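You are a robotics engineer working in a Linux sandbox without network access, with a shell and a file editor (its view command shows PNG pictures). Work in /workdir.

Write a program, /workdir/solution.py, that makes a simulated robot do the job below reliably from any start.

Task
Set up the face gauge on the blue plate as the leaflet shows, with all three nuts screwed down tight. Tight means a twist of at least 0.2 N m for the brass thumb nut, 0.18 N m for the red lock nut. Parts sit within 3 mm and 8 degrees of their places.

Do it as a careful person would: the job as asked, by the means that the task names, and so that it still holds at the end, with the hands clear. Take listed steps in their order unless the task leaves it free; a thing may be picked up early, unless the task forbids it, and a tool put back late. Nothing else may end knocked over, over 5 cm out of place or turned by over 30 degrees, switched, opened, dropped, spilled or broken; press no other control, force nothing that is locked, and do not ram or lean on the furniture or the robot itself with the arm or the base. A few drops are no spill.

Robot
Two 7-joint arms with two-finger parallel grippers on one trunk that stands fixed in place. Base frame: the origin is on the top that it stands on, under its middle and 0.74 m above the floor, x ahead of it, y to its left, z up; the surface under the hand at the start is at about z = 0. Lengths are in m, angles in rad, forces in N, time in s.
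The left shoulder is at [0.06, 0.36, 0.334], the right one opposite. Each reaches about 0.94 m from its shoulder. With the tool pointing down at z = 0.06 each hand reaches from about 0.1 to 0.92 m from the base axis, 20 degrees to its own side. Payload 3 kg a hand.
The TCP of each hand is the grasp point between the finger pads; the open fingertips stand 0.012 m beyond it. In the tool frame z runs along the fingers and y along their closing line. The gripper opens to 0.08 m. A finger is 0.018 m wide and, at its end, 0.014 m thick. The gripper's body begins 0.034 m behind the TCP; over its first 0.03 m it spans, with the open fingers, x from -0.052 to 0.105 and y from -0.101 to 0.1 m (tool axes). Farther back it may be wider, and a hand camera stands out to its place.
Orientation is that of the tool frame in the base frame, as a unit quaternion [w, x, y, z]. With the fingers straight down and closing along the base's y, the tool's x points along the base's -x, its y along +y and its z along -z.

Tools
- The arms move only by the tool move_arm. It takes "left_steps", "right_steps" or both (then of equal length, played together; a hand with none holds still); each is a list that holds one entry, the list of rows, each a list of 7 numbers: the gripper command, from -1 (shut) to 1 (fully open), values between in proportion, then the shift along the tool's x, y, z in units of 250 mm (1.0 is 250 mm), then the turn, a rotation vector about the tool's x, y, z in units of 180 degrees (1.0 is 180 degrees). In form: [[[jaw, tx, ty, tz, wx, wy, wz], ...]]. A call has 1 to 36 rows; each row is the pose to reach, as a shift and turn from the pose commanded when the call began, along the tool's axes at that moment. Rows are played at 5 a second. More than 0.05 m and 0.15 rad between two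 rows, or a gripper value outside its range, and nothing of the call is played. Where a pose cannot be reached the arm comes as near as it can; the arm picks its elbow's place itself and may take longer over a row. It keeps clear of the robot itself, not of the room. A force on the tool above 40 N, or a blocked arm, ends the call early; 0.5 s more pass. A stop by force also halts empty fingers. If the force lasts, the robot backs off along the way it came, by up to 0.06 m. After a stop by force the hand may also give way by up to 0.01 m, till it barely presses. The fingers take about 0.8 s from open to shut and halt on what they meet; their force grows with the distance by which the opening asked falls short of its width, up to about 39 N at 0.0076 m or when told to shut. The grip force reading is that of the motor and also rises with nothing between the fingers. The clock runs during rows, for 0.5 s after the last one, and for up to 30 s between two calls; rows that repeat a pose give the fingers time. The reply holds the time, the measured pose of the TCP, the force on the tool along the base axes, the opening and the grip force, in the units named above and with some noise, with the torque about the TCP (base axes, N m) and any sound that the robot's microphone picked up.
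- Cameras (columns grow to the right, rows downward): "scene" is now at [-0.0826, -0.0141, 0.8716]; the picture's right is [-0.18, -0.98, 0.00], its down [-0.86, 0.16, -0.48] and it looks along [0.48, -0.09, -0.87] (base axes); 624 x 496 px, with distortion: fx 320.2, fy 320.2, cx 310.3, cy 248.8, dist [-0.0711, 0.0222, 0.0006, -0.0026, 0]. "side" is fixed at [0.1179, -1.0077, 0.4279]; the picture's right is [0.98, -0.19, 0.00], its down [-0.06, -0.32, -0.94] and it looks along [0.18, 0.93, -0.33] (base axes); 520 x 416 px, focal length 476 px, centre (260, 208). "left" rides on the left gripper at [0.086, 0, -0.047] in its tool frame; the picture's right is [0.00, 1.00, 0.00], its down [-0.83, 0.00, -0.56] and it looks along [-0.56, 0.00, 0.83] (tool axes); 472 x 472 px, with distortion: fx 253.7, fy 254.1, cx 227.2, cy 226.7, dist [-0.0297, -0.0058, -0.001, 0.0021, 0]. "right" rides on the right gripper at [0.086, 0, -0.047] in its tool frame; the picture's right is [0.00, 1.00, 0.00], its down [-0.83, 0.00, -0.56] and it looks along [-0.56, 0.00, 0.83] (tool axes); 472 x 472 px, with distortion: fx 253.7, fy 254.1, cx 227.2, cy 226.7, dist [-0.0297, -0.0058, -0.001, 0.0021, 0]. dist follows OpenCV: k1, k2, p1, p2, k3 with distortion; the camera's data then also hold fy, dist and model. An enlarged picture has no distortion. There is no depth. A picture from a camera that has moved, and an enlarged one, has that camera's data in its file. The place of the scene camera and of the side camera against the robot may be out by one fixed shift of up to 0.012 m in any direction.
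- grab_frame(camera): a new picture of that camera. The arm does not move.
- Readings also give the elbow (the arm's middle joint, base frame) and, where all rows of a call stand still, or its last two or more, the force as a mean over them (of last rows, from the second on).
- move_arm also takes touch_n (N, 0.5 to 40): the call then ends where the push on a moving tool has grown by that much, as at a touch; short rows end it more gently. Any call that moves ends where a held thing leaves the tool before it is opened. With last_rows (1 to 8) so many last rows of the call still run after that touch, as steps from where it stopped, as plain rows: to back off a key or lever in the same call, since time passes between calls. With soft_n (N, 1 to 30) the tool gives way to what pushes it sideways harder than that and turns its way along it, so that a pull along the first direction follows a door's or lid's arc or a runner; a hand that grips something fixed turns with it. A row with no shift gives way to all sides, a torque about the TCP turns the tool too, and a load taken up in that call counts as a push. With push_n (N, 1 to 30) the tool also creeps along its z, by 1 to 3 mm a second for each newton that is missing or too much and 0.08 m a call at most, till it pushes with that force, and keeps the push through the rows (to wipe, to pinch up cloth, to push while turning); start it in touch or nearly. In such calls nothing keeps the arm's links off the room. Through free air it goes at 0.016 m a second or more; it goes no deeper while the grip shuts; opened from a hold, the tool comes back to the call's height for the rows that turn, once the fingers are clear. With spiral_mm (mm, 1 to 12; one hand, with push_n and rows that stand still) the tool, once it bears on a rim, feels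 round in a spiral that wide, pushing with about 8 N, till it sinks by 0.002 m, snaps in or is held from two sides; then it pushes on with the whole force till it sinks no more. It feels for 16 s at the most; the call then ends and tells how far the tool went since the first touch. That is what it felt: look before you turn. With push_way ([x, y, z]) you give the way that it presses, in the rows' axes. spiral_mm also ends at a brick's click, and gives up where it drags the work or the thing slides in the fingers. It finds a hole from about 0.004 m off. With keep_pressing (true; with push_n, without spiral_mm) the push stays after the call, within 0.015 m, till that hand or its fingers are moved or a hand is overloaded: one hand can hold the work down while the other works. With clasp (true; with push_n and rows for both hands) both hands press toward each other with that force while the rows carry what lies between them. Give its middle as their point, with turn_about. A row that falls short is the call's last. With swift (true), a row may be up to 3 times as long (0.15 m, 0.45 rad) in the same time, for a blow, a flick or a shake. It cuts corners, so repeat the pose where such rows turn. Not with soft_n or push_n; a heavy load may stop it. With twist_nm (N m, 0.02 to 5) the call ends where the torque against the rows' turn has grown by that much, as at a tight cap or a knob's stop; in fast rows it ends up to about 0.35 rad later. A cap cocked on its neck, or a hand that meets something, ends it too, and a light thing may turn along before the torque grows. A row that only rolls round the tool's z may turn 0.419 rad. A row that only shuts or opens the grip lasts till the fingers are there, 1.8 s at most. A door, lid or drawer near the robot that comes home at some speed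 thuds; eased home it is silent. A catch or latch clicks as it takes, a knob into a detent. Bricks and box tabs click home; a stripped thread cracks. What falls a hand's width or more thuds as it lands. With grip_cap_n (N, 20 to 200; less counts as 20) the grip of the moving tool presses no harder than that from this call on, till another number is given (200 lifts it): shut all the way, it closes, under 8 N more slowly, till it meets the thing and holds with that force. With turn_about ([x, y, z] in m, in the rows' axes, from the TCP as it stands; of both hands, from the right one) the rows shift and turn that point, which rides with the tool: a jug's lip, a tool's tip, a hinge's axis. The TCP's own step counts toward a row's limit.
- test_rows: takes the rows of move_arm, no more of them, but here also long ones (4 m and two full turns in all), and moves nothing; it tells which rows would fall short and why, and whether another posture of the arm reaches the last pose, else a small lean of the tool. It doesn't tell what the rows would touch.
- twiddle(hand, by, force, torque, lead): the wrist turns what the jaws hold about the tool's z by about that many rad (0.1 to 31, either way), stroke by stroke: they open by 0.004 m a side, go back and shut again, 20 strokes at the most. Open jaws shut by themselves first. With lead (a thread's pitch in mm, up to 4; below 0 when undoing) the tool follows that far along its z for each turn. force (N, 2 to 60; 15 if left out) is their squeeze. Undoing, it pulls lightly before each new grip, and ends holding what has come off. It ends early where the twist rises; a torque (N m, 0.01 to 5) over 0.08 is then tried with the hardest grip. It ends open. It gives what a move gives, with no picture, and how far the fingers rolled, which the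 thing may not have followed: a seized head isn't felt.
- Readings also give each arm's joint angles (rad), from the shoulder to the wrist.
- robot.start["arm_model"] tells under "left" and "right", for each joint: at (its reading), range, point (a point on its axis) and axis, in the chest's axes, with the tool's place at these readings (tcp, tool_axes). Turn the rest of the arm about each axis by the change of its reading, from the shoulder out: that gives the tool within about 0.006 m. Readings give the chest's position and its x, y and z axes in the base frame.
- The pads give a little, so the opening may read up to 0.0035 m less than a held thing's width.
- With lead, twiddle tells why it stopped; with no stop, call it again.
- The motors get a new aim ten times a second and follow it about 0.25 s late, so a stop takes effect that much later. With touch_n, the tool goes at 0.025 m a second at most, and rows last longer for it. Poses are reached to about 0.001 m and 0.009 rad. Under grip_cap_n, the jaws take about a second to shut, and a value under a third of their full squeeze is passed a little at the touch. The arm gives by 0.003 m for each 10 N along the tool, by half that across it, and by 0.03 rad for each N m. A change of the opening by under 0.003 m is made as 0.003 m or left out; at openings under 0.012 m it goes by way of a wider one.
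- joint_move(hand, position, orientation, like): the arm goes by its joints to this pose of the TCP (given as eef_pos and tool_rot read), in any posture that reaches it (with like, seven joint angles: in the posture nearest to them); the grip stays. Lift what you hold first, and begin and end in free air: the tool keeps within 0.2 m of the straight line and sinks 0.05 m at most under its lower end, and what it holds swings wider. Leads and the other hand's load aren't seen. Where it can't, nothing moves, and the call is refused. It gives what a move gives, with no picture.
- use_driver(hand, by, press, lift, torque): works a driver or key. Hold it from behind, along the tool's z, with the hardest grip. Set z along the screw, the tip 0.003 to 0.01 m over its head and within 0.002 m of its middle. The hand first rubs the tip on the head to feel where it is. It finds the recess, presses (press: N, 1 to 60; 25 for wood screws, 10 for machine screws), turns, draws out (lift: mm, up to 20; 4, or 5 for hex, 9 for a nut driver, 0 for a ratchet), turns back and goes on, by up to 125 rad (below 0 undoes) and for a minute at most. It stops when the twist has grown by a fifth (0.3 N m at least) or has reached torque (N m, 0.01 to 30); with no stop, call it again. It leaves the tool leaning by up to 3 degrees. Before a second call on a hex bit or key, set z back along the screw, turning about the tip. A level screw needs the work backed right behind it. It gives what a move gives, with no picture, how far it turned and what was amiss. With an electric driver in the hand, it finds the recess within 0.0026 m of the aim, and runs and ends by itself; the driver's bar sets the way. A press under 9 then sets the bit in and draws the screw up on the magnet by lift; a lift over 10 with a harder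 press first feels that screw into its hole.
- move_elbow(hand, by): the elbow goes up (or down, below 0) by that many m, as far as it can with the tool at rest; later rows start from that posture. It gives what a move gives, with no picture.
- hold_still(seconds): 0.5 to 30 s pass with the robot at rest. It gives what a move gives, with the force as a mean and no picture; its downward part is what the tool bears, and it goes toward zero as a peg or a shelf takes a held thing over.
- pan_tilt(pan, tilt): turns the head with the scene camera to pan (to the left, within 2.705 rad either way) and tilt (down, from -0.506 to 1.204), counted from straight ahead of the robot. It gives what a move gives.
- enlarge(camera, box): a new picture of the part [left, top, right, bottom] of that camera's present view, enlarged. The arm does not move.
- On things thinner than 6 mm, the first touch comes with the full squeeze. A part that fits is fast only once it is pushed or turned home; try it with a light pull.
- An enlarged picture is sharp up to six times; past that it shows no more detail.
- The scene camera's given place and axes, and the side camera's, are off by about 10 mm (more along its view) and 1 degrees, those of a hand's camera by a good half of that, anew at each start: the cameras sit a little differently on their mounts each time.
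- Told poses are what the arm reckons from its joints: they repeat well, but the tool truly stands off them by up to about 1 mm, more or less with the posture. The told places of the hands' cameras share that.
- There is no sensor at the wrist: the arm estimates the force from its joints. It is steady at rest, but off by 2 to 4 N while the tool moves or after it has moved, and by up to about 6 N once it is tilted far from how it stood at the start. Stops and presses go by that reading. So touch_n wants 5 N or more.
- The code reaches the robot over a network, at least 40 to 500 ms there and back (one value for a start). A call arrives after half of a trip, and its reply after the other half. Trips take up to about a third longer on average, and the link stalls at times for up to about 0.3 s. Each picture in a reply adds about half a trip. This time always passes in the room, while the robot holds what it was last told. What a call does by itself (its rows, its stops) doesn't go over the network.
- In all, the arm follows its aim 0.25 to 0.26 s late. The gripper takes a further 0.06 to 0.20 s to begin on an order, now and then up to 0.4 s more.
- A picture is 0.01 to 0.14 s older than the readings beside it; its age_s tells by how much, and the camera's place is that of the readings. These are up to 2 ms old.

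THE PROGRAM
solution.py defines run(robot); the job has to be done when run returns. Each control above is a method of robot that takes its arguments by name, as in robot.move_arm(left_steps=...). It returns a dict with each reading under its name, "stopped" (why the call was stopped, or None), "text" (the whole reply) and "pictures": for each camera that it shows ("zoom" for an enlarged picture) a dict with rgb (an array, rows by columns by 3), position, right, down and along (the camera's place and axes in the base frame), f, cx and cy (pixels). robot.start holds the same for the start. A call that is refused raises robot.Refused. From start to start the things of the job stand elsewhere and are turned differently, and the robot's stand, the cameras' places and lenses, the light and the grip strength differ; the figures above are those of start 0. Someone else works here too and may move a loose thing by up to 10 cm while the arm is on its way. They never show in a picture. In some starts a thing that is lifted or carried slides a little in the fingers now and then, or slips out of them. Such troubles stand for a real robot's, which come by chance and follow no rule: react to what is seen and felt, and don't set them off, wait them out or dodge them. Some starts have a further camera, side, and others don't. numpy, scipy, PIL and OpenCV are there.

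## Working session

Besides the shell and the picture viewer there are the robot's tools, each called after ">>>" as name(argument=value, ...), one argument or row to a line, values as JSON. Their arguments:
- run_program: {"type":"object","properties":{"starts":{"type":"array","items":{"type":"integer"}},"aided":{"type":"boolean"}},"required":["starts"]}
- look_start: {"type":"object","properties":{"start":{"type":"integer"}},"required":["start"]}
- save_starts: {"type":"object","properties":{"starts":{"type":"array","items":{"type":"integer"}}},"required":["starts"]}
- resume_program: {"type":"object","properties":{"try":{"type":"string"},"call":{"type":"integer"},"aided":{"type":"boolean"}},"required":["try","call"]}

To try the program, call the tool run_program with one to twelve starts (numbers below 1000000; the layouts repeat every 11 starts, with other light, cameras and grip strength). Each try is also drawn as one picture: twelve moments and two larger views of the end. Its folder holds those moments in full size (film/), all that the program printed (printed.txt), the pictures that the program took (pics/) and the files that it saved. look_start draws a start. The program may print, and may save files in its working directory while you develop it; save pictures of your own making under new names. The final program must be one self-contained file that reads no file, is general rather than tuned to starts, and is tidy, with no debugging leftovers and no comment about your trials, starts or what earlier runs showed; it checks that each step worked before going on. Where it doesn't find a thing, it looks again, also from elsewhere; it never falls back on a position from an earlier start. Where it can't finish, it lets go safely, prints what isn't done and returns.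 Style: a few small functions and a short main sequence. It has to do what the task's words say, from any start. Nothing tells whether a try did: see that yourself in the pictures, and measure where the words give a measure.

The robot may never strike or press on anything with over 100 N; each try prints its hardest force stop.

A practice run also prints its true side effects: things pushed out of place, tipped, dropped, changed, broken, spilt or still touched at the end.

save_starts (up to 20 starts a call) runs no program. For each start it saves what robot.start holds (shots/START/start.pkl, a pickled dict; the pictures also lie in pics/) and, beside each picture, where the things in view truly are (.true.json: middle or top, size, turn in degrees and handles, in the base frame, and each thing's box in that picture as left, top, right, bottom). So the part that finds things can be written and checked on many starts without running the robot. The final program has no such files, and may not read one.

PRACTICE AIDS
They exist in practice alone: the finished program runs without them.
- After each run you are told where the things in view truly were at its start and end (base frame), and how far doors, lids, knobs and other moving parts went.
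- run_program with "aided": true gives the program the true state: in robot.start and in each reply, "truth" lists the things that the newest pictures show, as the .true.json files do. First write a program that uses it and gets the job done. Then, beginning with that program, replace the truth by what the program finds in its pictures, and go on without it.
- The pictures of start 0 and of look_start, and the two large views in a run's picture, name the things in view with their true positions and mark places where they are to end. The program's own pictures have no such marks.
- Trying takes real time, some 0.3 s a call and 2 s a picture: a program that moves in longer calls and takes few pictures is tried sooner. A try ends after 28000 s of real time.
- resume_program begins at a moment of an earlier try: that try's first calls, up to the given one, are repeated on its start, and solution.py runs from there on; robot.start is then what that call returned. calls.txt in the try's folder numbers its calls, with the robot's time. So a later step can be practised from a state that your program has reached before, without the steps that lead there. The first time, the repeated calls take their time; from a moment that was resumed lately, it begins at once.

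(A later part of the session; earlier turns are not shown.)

View /tmp/s.png

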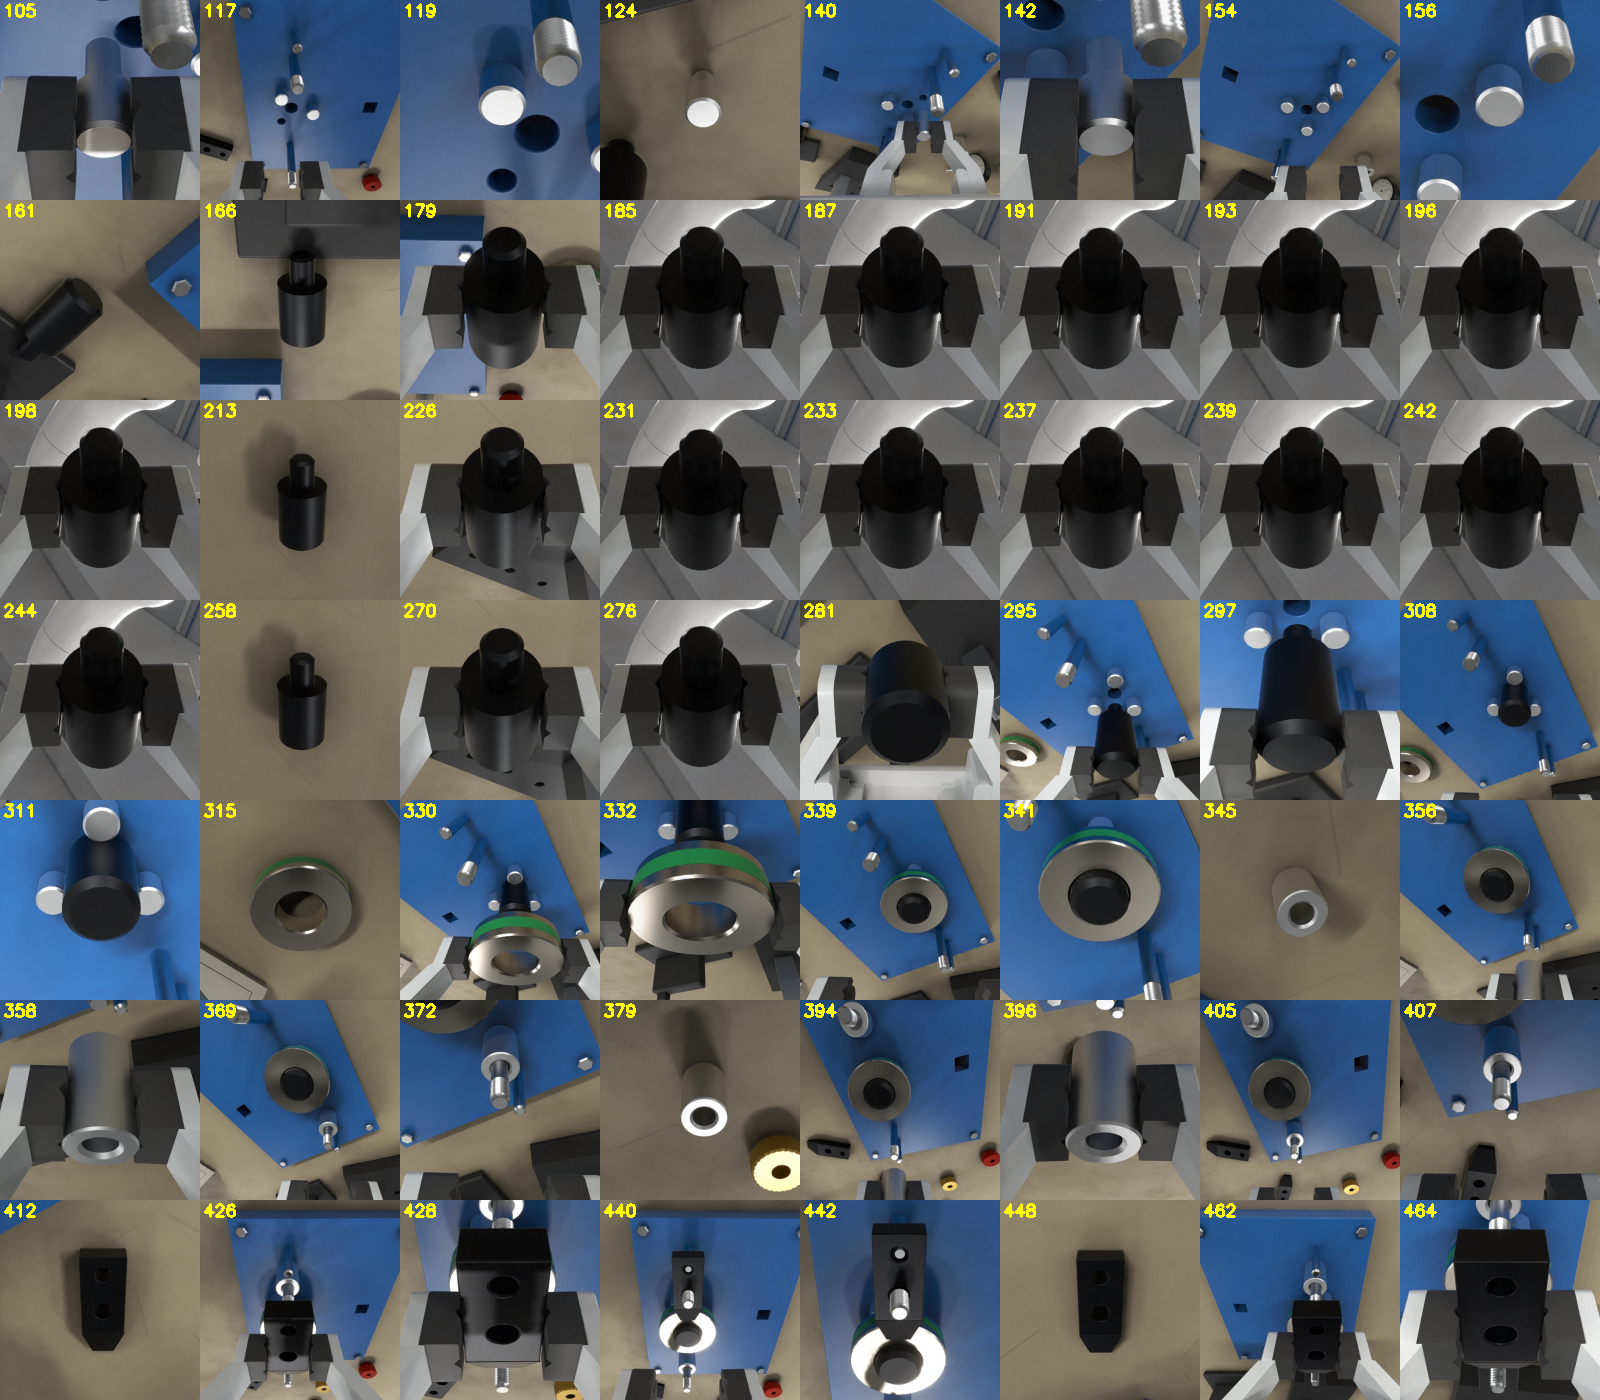

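>>> run_program(
  starts=[5012,5013,5007],
  aided=true,
)

```text
start 5012: the program ran to its end; ended at 1625 s after 722 calls; force stops 1, the hardest at 45 N; side effects: none; picture: runs/035_start5012/film.png
truly, at the start (base frame, m): rest button middle [0.119, 0.032, 0.012], turned 35.0 degrees; rest button middle [0.377, 0.331, 0.012], turned -175.0 degrees; rest button middle [0.446, 0.054, 0.012], turned 112.0 degrees; centring pilot middle [0.079, 0.195, 0.025], turned 142.0 degrees; green-banded ring middle [-0.024, -0.18, 0.008], turned 2.0 degrees; riser sleeve middle [0.391, 0.037, 0.014], turned 166.0 degrees; strap clamp middle [0.251, -0.235, 0.006], turned -118.0 degrees; riser sleeve middle [0.302, -0.093, 0.014], turned 108.0 degrees; strap clamp middle [0.159, -0.164, 0.006], turned 119.0 degrees; square column middle [0.265, 0.255, 0.056], turned -90.0 degrees; dial gauge middle [0.345, 0.157, 0.015], turned 59.0 degrees; brass thumb nut middle [0.356, -0.119, 0.008], turned 31.0 degrees; brass thumb nut middle [0.309, -0.232, 0.008], turned -139.0 degrees; red lock nut middle [0.357, -0.172, 0.008], turned -57.0 degrees; leaflet middle [0.583, 0.01, 0.133], turned -90.0 degrees; dial stand middle [0.375, 0.24, 0.025], turned -90.0 degrees
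truly, at the end (base frame, m): rest button middle [0.265, 0.04, 0.022], turned 54.0 degrees; rest button middle [0.235, 0.023, 0.022], turned 132.0 degrees; rest button middle [0.235, 0.057, 0.022], turned -22.0 degrees; centring pilot middle [0.245, 0.04, 0.032], turned 111.0 degrees; green-banded ring middle [0.245, 0.04, 0.042], turned -132.0 degrees; riser sleeve middle [0.245, 0.09, 0.036], turned -179.0 degrees; strap clamp middle [0.246, -0.008, 0.055], turned -91.0 degrees; riser sleeve middle [0.244, -0.01, 0.036], turned 123.0 degrees; strap clamp middle [0.245, 0.09, 0.055], turned 90.0 degrees; square column middle [0.322, 0.04, 0.056], turned -92.0 degrees; dial gauge middle [0.295, 0.041, 0.096], turned -92.0 degrees; brass thumb nut middle [0.245, 0.09, 0.068], turned 43.0 degrees; brass thumb nut middle [0.245, -0.01, 0.068], turned -127.0 degrees; red lock nut middle [0.322, 0.04, 0.101], turned -57.0 degrees
button: the button is not in the fingers
button: the other hand cannot come to the part
button: the other hand cannot come to the part
button: the other hand cannot come to the part
ring: the right arm found no way

start 5013: the program ran to its end; ended at 1303 s after 563 calls; force stops 0; side effects: none; picture: runs/035_start5013/film.png
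truly, at the start (base frame, m): rest button middle [0.142, -0.058, 0.012], turned -39.0 degrees; rest button middle [0.164, 0.028, 0.012], turned -24.0 degrees; rest button middle [0.448, 0.073, 0.012], turned 107.0 degrees; centring pilot middle [0.407, 0.05, 0.025], turned 67.0 degrees; green-banded ring middle [0.457, -0.031, 0.008], turned -117.0 degrees; riser sleeve middle [0.181, -0.013, 0.014], turned -68.0 degrees; strap clamp middle [0.192, -0.13, 0.006], turned -27.0 degrees; riser sleeve middle [0.331, -0.207, 0.014], turned 22.0 degrees; strap clamp middle [0.245, -0.233, 0.006], turned -117.0 degrees; square column middle [0.315, 0.169, 0.056], turned -101.0 degrees; dial gauge middle [0.095, 0.05, 0.015], turned 77.0 degrees; brass thumb nut middle [0.356, -0.253, 0.008], turned -167.0 degrees; brass thumb nut middle [0.348, -0.337, 0.008], turned -149.0 degrees; red lock nut middle [0.419, -0.208, 0.008], turned -27.0 degrees; leaflet middle [0.625, -0.204, 0.133], turned -87.0 degrees; dial stand middle [0.425, 0.14, 0.025], turned -90.0 degrees
truly, at the end (base frame, m): rest button middle [0.315, -0.06, 0.022], turned -26.0 degrees; rest button middle [0.285, -0.043, 0.022], turned -83.0 degrees; rest button middle [0.285, -0.077, 0.022], turned -28.0 degrees; centring pilot middle [0.295, -0.06, 0.032], turned 53.0 degrees; green-banded ring middle [0.295, -0.06, 0.042], turned -132.0 degrees; riser sleeve middle [0.295, -0.01, 0.036], turned -72.0 degrees; strap clamp middle [0.295, -0.011, 0.055], turned 90.0 degrees; riser sleeve middle [0.295, -0.11, 0.036], turned 35.0 degrees; strap clamp middle [0.294, -0.109, 0.055], turned -90.0 degrees; square column middle [0.372, -0.06, 0.056], turned -91.0 degrees; dial gauge middle [0.345, -0.06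, 0.096], turned -91.0 degrees; brass thumb nut middle [0.295, -0.01, 0.068], turned 8.0 degrees; brass thumb nut middle [0.295, -0.11, 0.068], turned -63.0 degrees; red lock nut middle [0.371, -0.06, 0.102], turned -55.0 degrees

start 5007: the program ran to its end; ended at 1589 s after 633 calls; force stops 0; side effects: none; picture: runs/035_start5007/film.png
truly, at the start (base frame, m): rest button middle [0.441, 0.183, 0.012], turned 104.0 degrees; rest button middle [0.16, 0.258, 0.012], turned 139.0 degrees; centring pilot middle [0.393, 0.405, 0.025], turned 50.0 degrees; green-banded ring middle [0.275, -0.127, 0.008], turned -81.0 degrees; riser sleeve middle [0.14, 0.12, 0.014], turned -130.0 degrees; strap clamp middle [0.347, -0.255, 0.006], turned 36.0 degrees; riser sleeve middle [0.059, -0.189, 0.014], turned 32.0 degrees; strap clamp middle [0.457, 0.017, 0.006], turned 89.0 degrees; square column middle [0.332, 0.301, 0.056], turned -90.0 degrees; dial gauge middle [0.192, 0.296, 0.015], turned 90.0 degrees; brass thumb nut middle [0.211, 0.099, 0.008], turned 23.0 degrees; brass thumb nut middle [0.143, 0.062, 0.008], turned -138.0 degrees; red lock nut middle [0.178, -0.04, 0.008], turned -156.0 degrees; leaflet middle [0.616, 0.118, 0.133], turned -87.0 degrees; dial stand middle [0.425, 0.29, 0.025], turned -90.0 degrees; pin rack middle [0.306, 0.316, 0.011], turned -90.0 degrees
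truly, at the end (base frame, m): rest button middle [0.285, 0.107, 0.022], turned -76.0 degrees; rest button middle [0.285, 0.073, 0.022], turned -114.0 degrees; centring pilot middle [0.295, 0.09, 0.032], turned -40.0 degrees; green-banded ring middle [0.295, 0.09, 0.042], turned -64.0 degrees; riser sleeve middle [0.295, 0.14, 0.036], turned -160.0 degrees; strap clamp middle [0.295, 0.14, 0.055], turned 89.0 degrees; riser sleeve middle [0.295, 0.04, 0.036], turned 68.0 degrees; strap clamp middle [0.294, 0.041, 0.055], turned -90.0 degrees; square column middle [0.372, 0.09, 0.056], turned -92.0 degrees; dial gauge middle [0.345, 0.091, 0.096], turned -92.0 degrees; brass thumb nut middle [0.295, 0.04, 0.068], turned 23.0 degrees; brass thumb nut middle [0.295, 0.14, 0.068], turned -170.0 degrees; red lock nut middle [0.372, 0.09, 0.101], turned -136.0 degrees
brass nut: the brass nut is not in the fingers
```

```bash
cd /workdir && cp dev/bak/solution_run034.py solution.py; grep -n -E "WHY|TROUBLE|force|jump short|no route|refused|pressed|drawn|draw out|hand over" runs/035_start5012/log.txt | cut -c1-330; echo; grep -n -E "WHY|TROUBLE|force|jump short|no route|refused|pressed|drawn|draw out|hand over" runs/035_start5013/log.txt | cut -c1-330; echo;  grep -n -E "WHY|TROUBLE|force|jump short|no route|refused|pressed|drawn|draw out|hand over" runs/035_start5007/log.txt | cut -c1-330
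```

```text
51:[ 278| 39] TROUBLE the button is not in the fingers
75:[ 456| 85] hand over tcp [-6.2, -0.2, -9.0] z [1.0, 0.0, 0.02] x [0.0, -0.0, -1.0] w 8 c 0.0 tcp [-0.0, 0.0, 13.5] z [0.0, 0.0, -1.0] x [-1.0, 0.0, -0.0] w 12 c 1.6
77:[ 477| 90] TROUBLE the other hand cannot come to the part
80:[ 480| 90] hand over tcp [-6.2, -0.2, -8.9] z [1.0, 0.0, 0.02] x [0.0, -0.0, -1.0] w 8 c 0.0 tcp [-0.0, 0.0, 13.5] z [0.0, 0.0, -1.0] x [-1.0, 0.0, -0.0] w 12 c 1.6
82:[ 494| 95] TROUBLE the other hand cannot come to the part
85:[ 498| 95] hand over tcp [-6.3, -0.3, -9.0] z [1.0, -0.0, 0.02] x [0.0, -0.0, -1.0] w 8 c 0.0 tcp [-0.0, 0.0, 13.5] z [0.0, 0.0, -1.0] x [-1.0, 0.0, -0.0] w 12 c 1.6
87:[ 513|100] TROUBLE the other hand cannot come to the part
93:[ 538|101] left jump short None [-0.4, -0.1, 0.3, 0.1, -0.2, -0.3] [-0.36, -0.03, 0.25, 2.92, 0.03, 0.25, -1.18] [0.02, -0.03, -0.14, 2.92, -0.02, 0.24, -1.14] []
99:[ 560|102] hand over tcp [-6.8, -0.1, -8.7] z [1.0, -0.0, -0.0] x [-0.0, -0.0, -1.0] w 8 c 0.0 tcp [0.0, -0.0, 15.5] z [-0.0, 0.0, -1.0] x [1.0, -0.0, -0.0] w 12 c 2.0
125:[ 710|124] right no route [1.086, 0.072, 0.052, 2.597, -0.012, 0.476, -0.159] [2.1335, 0.259, -0.5312, 2.679, -2.5948, -0.532, 0.0414]
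126:[ 710|124] TROUBLE the right arm found no way
133:[ 771|134] left refused it found no way there; nothing [1.59, 0.46, -0.55, 2.06, -2.07, -0.41, 1.54] [1.4, 0.32, -0.35, 2.22, -1.42, 0.05, -0.06]
134:[ 773|135] left refused it found no way there; nothing [1.59, 0.46, -0.55, 2.06, -2.07, -0.41, 1.54] [1.02, 0.31, 0.11, 2.28, -1.15, -0.18, 0.58]
135:[ 776|136] left refused it found no way there; nothing [1.51, 0.57, -0.54, 1.97, -1.92, -0.42, 1.52] [1.35, 0.39, -0.34, 2.16, -1.32, 0.04, -0.08]
136:[ 777|136] left refused it found no way there; nothing [1.51, 0.57, -0.54, 1.97, -1.92, -0.42, 1.52] [1.08, 0.43, -0.03, 2.17, -1.21, -0.2, 0.72]
137:[ 780|137] left refused it found no way there; nothing [1.24, 0.61, -0.62, 2.02, -1.83, -0.4, 1.39] [1.13, 0.33, -0.27, 2.28, -0.98, 0.28, -0.94]
158:[ 909|148] right jump short None [-0.4, -0.5, -0.2, 0.1, -0.1, 0.1] [0.65, 0.01, 0.18, 2.85, -0.0, 0.29, -0.47] [0.81, 0.0, 0.02, 2.85, -0.0, 0.28, -0.48] []
187:[1116|158] left jump short None [-0.3, -0.4, 0.1, -0.0, -0.0, 0.0] [0.91, -0.07, 0.2, 2.68, 0.02, 0.53, -3.62] [0.75, -0.07, 0.37, 2.68, 0.05, 0.53, -3.64] []
259:[2282|208] right jump short None [0.4, -0.2, 0.2, -0.2, -0.1, -0.1] [0.25, 0.05, 0.17, 2.26, 0.03, 1.49, -1.93] [0.08, 0.05, 0.33, 2.26, 0.02, 1.5, -1.92] []

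3:[  69|  8] right jump short None [-0.2, 0.3, -0.3, 0.0, 0.1, 0.0] [0.55, 0.04, 0.09, 2.39, 0.44, 1.14, 0.57] [0.38, 0.04, 0.26, 2.39, 0.43, 1.14, 0.57] []
189:[1662|167] left jump short None [-0.0, -0.2, 0.1, -0.2, 0.1, 0.0] [-0.43, -0.02, 0.26, 2.78, 0.23, 0.86, 0.17] [0.05, -0.02, -0.22, 2.78, 0.22, 0.86, 0.18] []
197:[1732|171] right refused it found no way there; nothing [-0.26, 0.55, 0.86, 2.28, -1.44, -0.12, -0.23] [-1.08, 0.39, 1.37, 2.68, -1.96, -0.41, 0.7]
198:[1734|172] right refused it found no way there; nothing [-0.26, 0.55, 0.86, 2.28, -1.44, -0.12, -0.23] [-1.2, 0.83, 1.66, 2.74, -1.09, 0.15, -0.38]

1:[  13|  1] right jump short None [-0.5, -0.1, 0.1, -0.0, -0.2, 0.0] [-0.62, -0.05, 0.11, 1.71, -0.01, 1.49, -0.03] [-0.41, -0.06, -0.1, 1.71, -0.02, 1.48, -0.02] []
4:[  51|  7] left jump short None [0.4, -0.0, 0.2, 0.1, 0.1, -0.1] [0.71, 0.07, -0.05, 2.32, 0.25, 1.26, 0.32] [0.55, 0.07, 0.12, 2.32, 0.24, 1.26, 0.33] []
143:[ 910| 94] right jump short None [0.6, -0.5, 0.2, 0.2, 0.0, 0.0] [0.99, 0.06, 0.05, 2.52, -0.01, 0.57, -0.53] [0.81, 0.06, 0.23, 2.52, -0.02, 0.57, -0.52] []
155:[1010|103] TROUBLE the brass nut is not in the fingers
183:[1429|124] hand over tcp [-0.2, -0.2, 1.8] z [0.0, 0.0, 1.0] x [1.0, 0.0, -0.0] w 26 c 0.0 tcp [-0.0, -0.0, 13.5] z [0.0, 0.0, -1.0] x [-0.0, -1.0, -0.0] w 26 c 1.4
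```

```bash
cd /workdir && cat src/40_arms.py | sed -n 85,240p
```

```text
WIDE_OPEN, SHUT = 0.08, 0.0
# Where an idle arm waits: out to its side, or up high when the other has work before its foot.
PARKED, RAISED = np.array([(-1.15, -0.35, 0, 2.2, 0, 1.29, -0.4), (0.2, -0.6, 0, 1.55, 0, 1.6, 0)])


class Arm:
    """One arm with its hand and camera: what it can reach, and its plain moves."""

    def __init__(self, robot, name):
        self.robot, self.name = robot, name
        model = robot.start["arm_model"][name]
        self.side = 1 if name == "left" else -1
        self.mirror = np.diag([1, -self.side, 1, 1])
        self.foot = shift(*np.add(robot.start["chest position"], model["point"][0]) - 0.333 * Z)
        self.limits = np.array(model["range"])
        self.mount, self.load, self.span, self.jaws = np.eye(4), None, 0.0, WIDE_OPEN
        self.read(robot.start)

    def read(self, reply):
        w, *xyz = reply[f"{self.name}_tool_rot"]
        self.tool = pose(reply[f"{self.name}_eef_pos"], Rotation.from_quat([*xyz, w]).as_matrix())
        self.joints = np.array(reply[f"{self.name}_joint angles"])
        self.width = reply[f"{self.name}_width"]
        self.force = np.array(reply[f"{self.name}_contact_force"])  # DEBUG
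        self.reply = reply
        if self.load and self.width < 2.5 * MM:
            thing, self.load = self.load, None
            raise Lost(thing, self.tool[:3, 3], f"the {thing.kind.name} is not in the fingers")
        if self.load and not self.spans(self.span):
            self.span = self.width + MM
            raise Slid(f"the {self.load.kind.name} has slid in the fingers")
        return reply

    def spans(self, width):
        """Whether the jaws stand as they do on a thing of that width; the pads give a little."""
        return width - 4.2 * MM < self.width < width + 2.5 * MM

    def frames(self, joints):
        return self.foot @ self.mirror @ link_frames(joints) @ self.mirror

    def balls(self, joints):
        """Centres of the balls that cover the links and the hand, for rows of joint readings."""
        frames = self.frames(joints)
        local = np.c_[np.vstack([BALLS[:, 1:4] @ self.mirror[:3, :3], HAND_BALLS[:, :3]]), np.ones(len(ALL_RADII))]
        return np.einsum("nbij,bj->nbi", frames[:, ALL_LINKS, :3], local)

    def is_at(self, joints):
        return np.abs(self.joints - joints).max() < 0.3

    def aside(self, point):
        """The posture in which this arm leaves the most room for the other to work at a point."""
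        x, y, _ = point - self.foot[:3, 3]
        return RAISED if math.hypot(x, y) < 0.3 and -self.side * y < 1.8 * x else PARKED

    def slack(self, joints):
        """How far each joint is from the ends of its range."""
        return np.minimum(joints - self.limits[:, 0], self.limits[:, 1] - joints)

    def postures(self, T, rolls=np.linspace(-3.58, 2.02, 113)):
        joints = solve_joints(self.mirror @ inverse(self.foot) @ T @ self.mirror, rolls)
        return joints[self.slack(joints).min(1) > 0.02]

    def strain(self, joints):
        """How awkward postures are: near the ends of the joints, or with the elbow and forearm rolled."""
        cramped = np.square(np.maximum(0.35 - self.slack(joints), 0)).sum(-1)
        return 20 * cramped + np.square(joints) @ [0.05, 0, 0.3, 0, 0.3, 0, 0]

    def follow(self, joints, T):
        """The posture at T that the arm comes to from a posture close by, or None."""
        options = self.postures(T, joints[6] + np.linspace(-0.55, 0.55, 113))
        steps = np.linalg.norm(options - joints, axis=1)
        return options[steps.argmin()] if len(options) and steps.min() < 0.9 else None

    def rows(self, targets, jaws=None, pace=0.03, hold=1):
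        """Rows of move_arm that take the tool through the targets in straight lines."""
        grip = float(np.clip((self.jaws if jaws is None else jaws) / 0.04 - 1, -1, 1))
        rows, last = [], np.zeros(6)
        for T in targets:
            goal = change(np.eye(4), inverse(self.tool) @ T)
            count = max(1, math.ceil(max(np.linalg.norm((goal - last)[:3]) / pace, np.linalg.norm((goal - last)[3:]) / 0.12)))
            rows += [last + (goal - last) * (i + 1) / count for i in range(count)]
            last = goal
        return [[grip, *(row[:3] / 0.25).tolist(), *(row[3:] / math.pi).tolist()] for row in rows + [last] * hold]

    def play(self, rows, **options):
        return self.read(self.robot.move_arm(**{f"{self.name}_steps": [rows]}, **options))

    def move(self, *targets, pace=0.03, hold=1, **options):
        """Moves in straight lines; tells whether the arm got through unstopped."""
        return not self.play(self.rows(targets, pace=pace, hold=hold), **options)["stopped"]

    def can_move(self, *targets):
        return "every row" in self.robot.test_rows(**{f"{self.name}_steps": [self.rows(targets, hold=0)]})["text"]

    def slide(self, step, **options):
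        """Shifts the tool without any turn, which the joints follow more finely."""
        return self.move(pose(step) @ self.tool, **options)

    def settle(self, T, point=(0, 0, 0)):
        """Shifts the tool till a point of its frame is where the pose T would have it."""
        for _ in range(4):
            miss = apply(T, point) - apply(self.tool, point)
            if np.linalg.norm(miss) < 0.35 * MM:
                return
            self.slide(0.8 * miss)

    def set_jaws(self, opening, **options):
        self.jaws = opening
        self.play(self.rows([self.tool]), **options)

    def jump(self, joints):
        """Goes by the joints to a posture; tells whether the robot took the order and got there."""
        T = self.frames(joints)[0, -1]
        *xyz, w = Rotation.from_matrix(T[:3, :3]).as_quat().tolist()
        try:
            self.read(self.robot.joint_move(hand=self.name, position=T[:3, 3].tolist(), orientation=[w, *xyz],
                                            like=joints.tolist()))
        except self.robot.Refused:
            log(self.name, "refused", str(__import__("sys").exception())[:30], self.joints.round(2), joints.round(2))  # DEBUG
            return False
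        if gap(self.tool, T)[0] > 0.003 or self.reply["stopped"] or np.abs(self.joints - joints).max() > 0.15: log(self.name, "jump short", self.reply["stopped"], (change(T, self.tool) / [MM, MM, MM, DEG, DEG, DEG]).round(1), joints.round(2), self.joints.round(2), brief(self.reply))  # DEBUG
        return gap(self.tool, T)[0] < 0.01

    def look(self, points, border=0.01):
        """An enlarged picture of these points by the hand's camera."""
        self.read(self.robot.hold_still(seconds=0.5))
        lens = {**self.robot.start["pictures"][self.name], **camera_data(self.tool @ LENS)}
        box = frame_box(View(self.name, lens, self.mount), points, border)
        picture = self.robot.enlarge(camera=self.name, box=box)["pictures"]["zoom"]
        # The camera's axes are told with more digits than the tool's, so the tool's turn is taken from them.
        self.tool[:3, :3] = View(self.name, picture, self.mount).told[:3, :3] @ LENS[:3, :3].T
        view = View(self.name, {**picture, **camera_data(self.tool @ LENS)}, self.mount)
        view.tool, view.covers = self.tool.copy(), [(fingers(round(self.width, 4)), self.tool.copy())]
        record(view)  # DEBUG
        return view


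ALL_LINKS = np.r_[BALL_LINK, np.full(len(HAND_BALLS), 7)]
ALL_RADII = np.r_[BALL_RADIUS, HAND_BALLS[:, 3]]


@functools.lru_cache(maxsize=64)
def hand_corners(opening):
    return box_corners(hand_boxes(opening + 4 * MM)).reshape(-1, 3)


@functools.lru_cache(maxsize=64)
def fingers(opening):
    """The two fingers as a shape that hides things from the hand's camera."""
    grown = hand_boxes(opening)[:6] + np.array([[-0.5, 0, -0.5], [0.5, 0, 0.5]]) * MM
    return Shape(list(box_corners(grown)), step=0.02, spacing=0.02)


def camera_data(T):
    return dict(position=T[:3, 3], right=T[:3, 0], down=T[:3, 1], along=T[:3, 2])
```

```bash
cd /workdir && sed -n 44,150p runs/035_start5012/log.txt | cut -c1-300
```

```text
[ 241| 31] STATE button 97
[ 246| 37] direct 2.9875
[ 246| 37] hold button [0.3775, 0.33, 0.012] right tcp [-0.0, 0.0, 13.5] z [0.0, 0.0, -1.0] x [-1.0, 0.0, -0.0] w 12 c 1.6 0.1855 0.008
[ 260| 38] inspect 18 button [0.72, 0.72, 0.35, 0.35, 0.27, 0.27, 0.34, 0.28, 0.31, 0.72] [-0.1, 0.2, 0.0] [0.0, 0.0, 1.0]
[ 269| 38] in None [0.14, 0.12, 0.2, -0.06, 0.1, 0.21]
[ 270| 38] closed right 11.0 of 12.06 35.3 [-0.9, 0.3, 2.6]
[ 275| 39] deliver 0.4231 tcp [-0.2, 0.2, 13.8] z [0.0, -0.0, -1.0] x [-1.0, -0.0, -0.0] w 12 c 0.0
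[ 278| 39] TROUBLE the button is not in the fingers
[ 284| 40] check rack 0.8516 0.0002
[ 284| 40] check stand 0.6928 0.0007
[ 285| 41] found button 0.6262 [0.3778, 0.2975, 0.006] up [1.0, -0.0, -0.0]
[ 285| 42] direct None
[ 301| 57] relay None
[ 323| 59] inspect 20 button [0.68, 0.69, 0.69, 0.34, 0.36, 0.4, 0.29, 0.29, 0.23, 0.24, 0.21, 0.67] [-0.1, 0.2, -0.0] [1.0, 0.0, 0.0]
[ 323| 60] direct None
[ 339| 75] relay None
[ 344| 80] shift aside button
[ 344| 80] hold button [0.3777, 0.2976, 0.006] right tcp [7.5, 0.0, 0.0] z [-1.0, 0.0, -0.0] x [-0.0, 0.0, 1.0] w 12 c 2.7 3.64 0.0045
[ 371| 81] inspect 21 button [0.77, 0.76, 0.32, 0.41, 0.38, 0.65, 0.34, 0.4, 0.39, 0.32, 0.29, 0.76] [-0.2, 0.5, 0.0] [1.0, -0.0, -0.0]
[ 381| 81] in None [0.3, 0.0, 0.37, 0.05, 0.1, 0.14]
[ 383| 81] closed right 10.5 of 12.06 35.0 [0.6, 0.4, 2.7]
[ 389| 81] in hand 22 button 0.7909 1 [0.57, -0.03, -0.62, 0.0, -0.15, -0.1]
[ 413| 82] lowered False [-0.46, -0.49, -0.17] [-0.2, -0.3, 3.2]
[ 418| 82] direct None
[ 419| 83] relay (np.float64(5.846289725058704), 'tcp [0.0, -0.0, 13.5] z [-0.0, 0.0, -1.0] x [1.0, -0.0, -0.0] w 12 c 1.6')
[ 419| 83] hold button [0.43, -0.3, 0.006] left tcp [-7.5, 0.0, -9.5] z [1.0, 0.0, 0.0] x [0.0, 0.0, -1.0] w 8 c 2.3 0.3653 0.008
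[ 435| 85] inspect 23 button [0.63, 0.43, 0.63, 0.42, 0.31, 0.4, 0.26, 0.28, 0.27, 0.63] [3.2, -2.7, 0.0] [1.0, -0.0, 0.0]
[ 447| 85] in None [0.43, 0.12, -0.24, -0.06, 0.1, 0.14]
[ 448| 85] closed left 6.7 of 7.9 35.0 [-1.0, 0.1, 2.4]
[ 453| 85] deliver None tcp [-7.2, 0.3, -9.8] z [1.0, 0.0, 0.0] x [0.0, -0.0, -1.0] w 8 c 0.0
[ 456| 85] in hand 24 button 0.697 1 [0.97, 0.41, -0.77, 0.01, 1.0, 0.36]
[ 456| 85] hand over tcp [-6.2, -0.2, -9.0] z [1.0, 0.0, 0.02] x [0.0, -0.0, -1.0] w 8 c 0.0 tcp [-0.0, 0.0, 13.5] z [0.0, 0.0, -1.0] x [-1.0, 0.0, -0.0] w 12 c 1.6
[ 477| 90] in hand 25 button 0.6628 1 [0.13, 0.07, -0.1, -0.0, -0.15, -0.1]
[ 477| 90] TROUBLE the other hand cannot come to the part
[ 477| 90] deliver None tcp [-6.2, -0.2, -8.8] z [1.0, 0.0, 0.02] x [0.0, -0.0, -1.0] w 8 c 0.0
[ 480| 90] in hand 26 button 0.6467 1 [-0.04, 0.03, 0.03, -0.0, 0.02, -0.1]
[ 480| 90] hand over tcp [-6.2, -0.2, -8.9] z [1.0, 0.0, 0.02] x [0.0, -0.0, -1.0] w 8 c 0.0 tcp [-0.0, 0.0, 13.5] z [0.0, 0.0, -1.0] x [-1.0, 0.0, -0.0] w 12 c 1.6
[ 494| 95] in hand 27 button 0.635 1 [-0.09, 0.04, 0.06, -0.0, -0.07, -0.09]
[ 494| 95] TROUBLE the other hand cannot come to the part
[ 494| 95] deliver None tcp [-6.3, -0.3, -8.9] z [1.0, -0.0, 0.02] x [0.0, -0.0, -1.0] w 8 c 0.0
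[ 497| 95] in hand 28 button 0.6467 1 [-0.03, 0.03, 0.02, -0.0, 0.01, -0.09]
[ 498| 95] hand over tcp [-6.3, -0.3, -9.0] z [1.0, -0.0, 0.02] x [0.0, -0.0, -1.0] w 8 c 0.0 tcp [-0.0, 0.0, 13.5] z [0.0, 0.0, -1.0] x [-1.0, 0.0, -0.0] w 12 c 1.6
[ 513|100] in hand 29 button 0.6524 1 [0.01, 0.01, -0.0, -0.0, 0.0, -0.03]
[ 513|100] TROUBLE the other hand cannot come to the part
[ 515|100] in hand 30 button 0.6544 1 [0.03, -0.01, -0.02, -0.0, 0.02, -0.05]
[ 531|100] lowered False [-0.21, -0.14, -0.13] [-0.4, -1.3, 0.4]
[ 535|100] direct None
[ 536|101] relay (np.float64(6.142517112107013), 'tcp [0.0, -0.0, 13.5] z [-0.0, 0.0, -1.0] x [1.0, -0.0, -0.0] w 12 c 1.6')
[ 536|101] hold button [0.4, 0.39, 0.006] left tcp [-7.5, 0.0, -9.5] z [1.0, 0.0, 0.0] x [0.0, 0.0, -1.0] w 8 c 2.3 0.4464 0.008
[ 538|101] left jump short None [-0.4, -0.1, 0.3, 0.1, -0.2, -0.3] [-0.36, -0.03, 0.25, 2.92, 0.03, 0.25, -1.18] [0.02, -0.03, -0.14, 2.92, -0.02, 0.24, -1.14] []
[ 541|102] inspect 31 button [0.66, 0.43, 0.33, 0.65, 0.42, 0.36, 0.65, 0.37, 0.31, 0.65] [0.4, -1.6, 0.0] [-1.0, 0.0, 0.0]
[ 551|102] in None [0.21, 0.75, 0.16, 0.17, 0.3, 0.33]
[ 552|102] closed left 6.7 of 7.9 35.0 [-0.6, -1.9, 2.3]
[ 555|102] deliver None tcp [-7.7, 0.5, -10.0] z [1.0, -0.0, -0.01] x [-0.0, -0.0, -1.0] w 8 c 0.0
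[ 559|102] in hand 32 button 0.5571 1 [1.34, 0.55, -0.79, -0.0, 0.21, 0.72]
[ 560|102] hand over tcp [-6.8, -0.1, -8.7] z [1.0, -0.0, -0.0] x [-0.0, -0.0, -1.0] w 8 c 0.0 tcp [0.0, -0.0, 15.5] z [-0.0, 0.0, -1.0] x [1.0, -0.0, -0.0] w 12 c 2.0
[ 577|107] in hand 33 button 0.6648 1 [0.21, 0.13, -0.2, 0.0, -0.05, -0.08]
[ 585|107] offered 34 0.6688 [0.63, -0.87, 0.21, -0.17, -0.13, 0.19]
[ 599|107] in None [-0.29, 0.32, -0.31, 0.43, 0.14, -0.2]
[ 601|107] closed right 11.0 of 12.06 35.0 [-0.2, 0.4, 3.2]
[ 615|108] deliver 0.3547 tcp [0.2, 0.1, 15.0] z [-0.01, 0.0, -1.0] x [1.0, 0.0, -0.0] w 12 c 0.0
[ 631|108] plate 35 0.7509 [-0.28, 0.0, 0.14, -0.04, 0.02, 0.03]
[ 634|108] in hand 36 button 0.7972 1 [1.31, 0.03, -1.23, -0.46, 0.44, 0.01]
[ 641|108] lowered False [0.22, -0.08, 0.46] [0.3, -0.5, 4.4]
[ 647|108] plate 37 0.7636 [-0.24, -0.01, -0.04, -0.04, 0.01, 0.01]
[ 650|109] seated 38 0.8335 [-0.08, -0.01, 0.63, 0.01, -0.04, 0.0] t 409.0
[ 650|109] STATE button 248
[ 654|113] direct 2.1979
[ 654|113] hold pilot [0.0792, 0.1947, 0.0246] right tcp [-0.0, 0.0, 29.5] z [0.0, 0.0, -1.0] x [-1.0, 0.0, -0.0] w 24 c 1.2 0.8893 0.008
[ 663|114] inspect 39 pilot [0.85, 0.85, 0.33, 0.28, 0.34, 0.36, 0.35, 0.33, 0.29, 0.84] [-0.2, 0.1, 0.0] [-0.0, -0.0, 1.0]
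[ 672|115] in None [0.04, -0.45, 0.4, -0.06, -0.09, -0.05]
[ 673|115] closed right 24.0 of 24.46 35.6 [0.5, 0.4, 2.4]
[ 677|115] deliver 0.069 tcp [-0.4, 0.1, 29.9] z [-0.0, -0.0, -1.0] x [-1.0, 0.0, 0.0] w 24 c 0.0
[ 686|115] plate 40 0.7556 [-0.28, 0.39, 0.13, 0.03, -0.06, -0.11]
[ 689|115] in hand 41 pilot 0.792 1 [0.05, 0.16, -0.27, -0.11, 0.07, -0.02]
[ 695|115] lowered False [0.06, 0.06, 0.06] [-0.7, -0.2, 1.3]
[ 700|115] plate 42 0.7422 [-0.3, 0.04, -0.01, 0.02, -0.1, -0.09]
[ 702|116] seated 43 0.8297 [-0.15, -0.04, 0.75, 0.01, -0.06, 0.14] t 450.6
[ 702|116] STATE pilot 278
[ 706|119] direct 4.3737
[ 706|119] hold ring [-0.0241, -0.1798, 0.0076] right tcp [-1.9, 0.0, 16.2] z [0.26, 0.0, -0.97] x [-1.0, 0.0, -0.3] w 52 c 1.4 2.5782 0.008
[ 710|124] right no route [1.086, 0.072, 0.052, 2.597, -0.012, 0.476, -0.159] [2.1335, 0.259, -0.5312, 2.679, -2.5948, -0.532, 0.0414]
[ 710|124] TROUBLE the right arm found no way
[ 718|131] direct 5.5793
[ 718|131] hold ring [-0.0241, -0.1798, 0.0076] left tcp [-2.9, 0.0, 15.9] z [0.39, 0.0, -0.92] x [-0.9, 0.0, -0.4] w 52 c 1.4 2.8888 0.008
[ 750|132] inspect 44 ring [0.72, 0.72, 0.71] [-0.1, -0.6, -0.0] [0.0, 0.0, 1.0]
[ 758|133] in None [0.67, 0.53, 0.04, 0.18, 0.3, -0.03]
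[ 761|133] closed left 51.0 of 52.1 34.5 [-0.5, -0.8, 1.1]
[ 766|133] deliver 2.0342 tcp [-3.8, 0.2, 15.9] z [0.39, -0.01, -0.92] x [-0.9, -0.0, -0.4] w 52 c 0.0
[ 771|134] left refused it found no way there; nothing [1.59, 0.46, -0.55, 2.06, -2.07, -0.41, 1.54] [1.4, 0.32, -0.35, 2.22, -1.42, 0.05, -0.06]
[ 773|135] left refused it found no way there; nothing [1.59, 0.46, -0.55, 2.06, -2.07, -0.41, 1.54] [1.02, 0.31, 0.11, 2.28, -1.15, -0.18, 0.58]
[ 776|136] left refused it found no way there; nothing [1.51, 0.57, -0.54, 1.97, -1.92, -0.42, 1.52] [1.35, 0.39, -0.34, 2.16, -1.32, 0.04, -0.08]
[ 777|136] left refused it found no way there; nothing [1.51, 0.57, -0.54, 1.97, -1.92, -0.42, 1.52] [1.08, 0.43, -0.03, 2.17, -1.21, -0.2, 0.72]
[ 780|137] left refused it found no way there; nothing [1.24, 0.61, -0.62, 2.02, -1.83, -0.4, 1.39] [1.13, 0.33, -0.27, 2.28, -0.98, 0.28, -0.94]
[ 805|137] plate 45 0.7301 [-0.38, 0.05, -0.17, 0.03, -0.02, -0.1]
[ 811|138] in hand 46 ring 0.8212 1 [0.24, 0.3, 0.37, 0.04, 0.14, -0.06]
[ 819|138] lowered False [0.48, 0.17, 0.21] [-2.4, -0.1, 2.0]
[ 826|138] plate 47 0.7387 [-0.2, -0.02, -0.1, -0.0, -0.03, -0.09]
[ 828|138] seated 48 0.8652 [0.18, 0.06, -0.08, 0.04, 0.1, 0.13] t 527.9
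[ 828|138] STATE ring 314
[ 832|142] direct 3.455
[ 832|142] hold sleeve [0.39, 0.0362, 0.0137] right tcp [-0.0, 0.0, 21.0] z [0.0, 0.0, -1.0] x [-1.0, 0.0, -0.0] w 18 c 0.8 0.2326 0.008
[ 851|143] inspect 49 sleeve [0.81, 0.81, 0.29, 0.8] [0.5, 0.7, 0.0] [0.0, 0.0, 1.0]
[ 862|143] in None [0.34, 0.29, 0.2, 0.34, 0.12, -0.1]
[ 863|143] closed right 17.5 of 18.04 35.3 [0.6, -0.3, 2.6]
[ 868|144] deliver 1.4515 tcp [0.3, -0.3, 21.1] z [0.01, 0.0, -1.0] x [-1.0, 0.0, -0.0] w 18 c 0.0
[ 877|144] plate 50 0.7534 [-0.14, 0.28, 0.03, -0.02, -0.08, -0.05]
```

```bash
cd /workdir && grep -n -i -E "40 N|above|overload|N at|twiddle|nip|spiral" runs/035_start5012/log.txt | cut -c1-380
```

```text
203:[1346|169] twiddle [0.2453, 0.0901, 0.0806] [0.0, 0.0, 0.2] 2.075 0.0387 ['fingers rolled: 18.151', 'strokes: 7']
204:[1452|169] twiddle [0.2446, 0.0904, 0.0768] [0.7, -0.1, 0.4] 2.072 0.0387 ['fingers rolled: 15.708', 'strokes: 6']
205:[1516|169] twiddle [0.245, 0.0898, 0.0771] [0.4, -0.6, -0.7] -0.723 0.0387 ['fingers rolled: 4.084', 'strokes: 4', 'stopped: the twist at the wrist rose to the torque asked for']
206:[1524|169] nip from -1.241 [0.05, 0.1, 0.03] 34.9 [('str', -90.0), ('str', 90.0), ('squ', -90.0), ('bra', 44.0), ('bra', -139.0), ('red', -57.0)]
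207:[1530|169] nip to -1.154 [0.05, 0.07, -0.17] ['stopped in row 3 (right hand): the torque grew by the amount asked; the commanded pose is now the measured one'] [('str', -90.0), ('str', 89.0), ('squ', -90.0), ('bra', 43.0), ('bra', -139.0), ('red', -57.0)]
220:[1758|182] twiddle [0.2458, -0.0095, 0.0809] [-2.0, -1.6, 0.7] -3.442 0.0387 ['fingers rolled: 19.897', 'strokes: 7']
221:[1879|182] twiddle [0.2461, -0.0098, 0.0781] [-1.7, -0.4, 1.4] -3.393 0.0387 ['fingers rolled: 15.708', 'strokes: 6']
222:[1992|182] twiddle [0.2448, -0.0099, 0.0778] [-1.0, 0.1, 0.2] 0.951 0.0387 ['fingers rolled: 4.363', 'strokes: 7', 'stopped: the twist at the wrist rose to the torque asked for']
223:[2001|183] nip from 1.496 [0.05, -0.19, -0.17] 35.2 [('str', -91.0), ('str', 90.0), ('squ', -90.0), ('bra', 43.0), ('bra', -127.0), ('red', -57.0)]
224:[2005|183] nip to 1.438 [0.0, -0.08, -0.23] ['stopped in row 3 (left hand): the torque grew by the amount asked; the commanded pose is now the measured one'] [('str', -91.0), ('str', 90.0), ('squ', -90.0), ('bra', 43.0), ('bra', -127.0), ('red', -57.0)]
237:[2133|190] spiral None [1.51, -0.09, 1.46] [-6.1, -4.0, 4.2]
286:[2566|223] twiddle [0.3223, 0.0405, 0.1125] [-1.2, -0.5, 1.9] -3.238 0.038 ['stops so far: 1, the hardest at 45 N', 'fingers rolled: 19.373', 'strokes: 7']
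287:[2655|224] twiddle [0.3219, 0.0397, 0.1123] [-2.9, 0.5, 0.2] -3.19 0.0377 ['stops so far: 1, the hardest at 45 N', 'fingers rolled: 15.708', 'strokes: 6']
288:[2691|224] twiddle [0.3226, 0.0402, 0.1108] [-1.9, -1.8, 1.2] -2.159 0.0377 ['stops so far: 1, the hardest at 45 N', 'fingers rolled: 3.002', 'strokes: 3', 'stopped: the twist at the wrist rose to the torque asked for']
289:[2696|224] nip from -1.585 [-0.17, -0.24, -0.02] 35.1 [('str', -91.0), ('str', 90.0), ('squ', -90.0), ('bra', 43.0), ('bra', -127.0), ('red', -47.0)]
290:[2702|224] nip to -1.866 [-0.09, -0.34, -0.07] ['stops so far: 1, the hardest at 45 N', 'stopped in row 7 (left hand): the torque grew by the amount asked; the commanded pose is now the measured one'] [('str', -91.0), ('str', 90.0), ('squ', -92.0), ('bra', 43.0), ('bra', -127.0), ('red', -57.0)]
```

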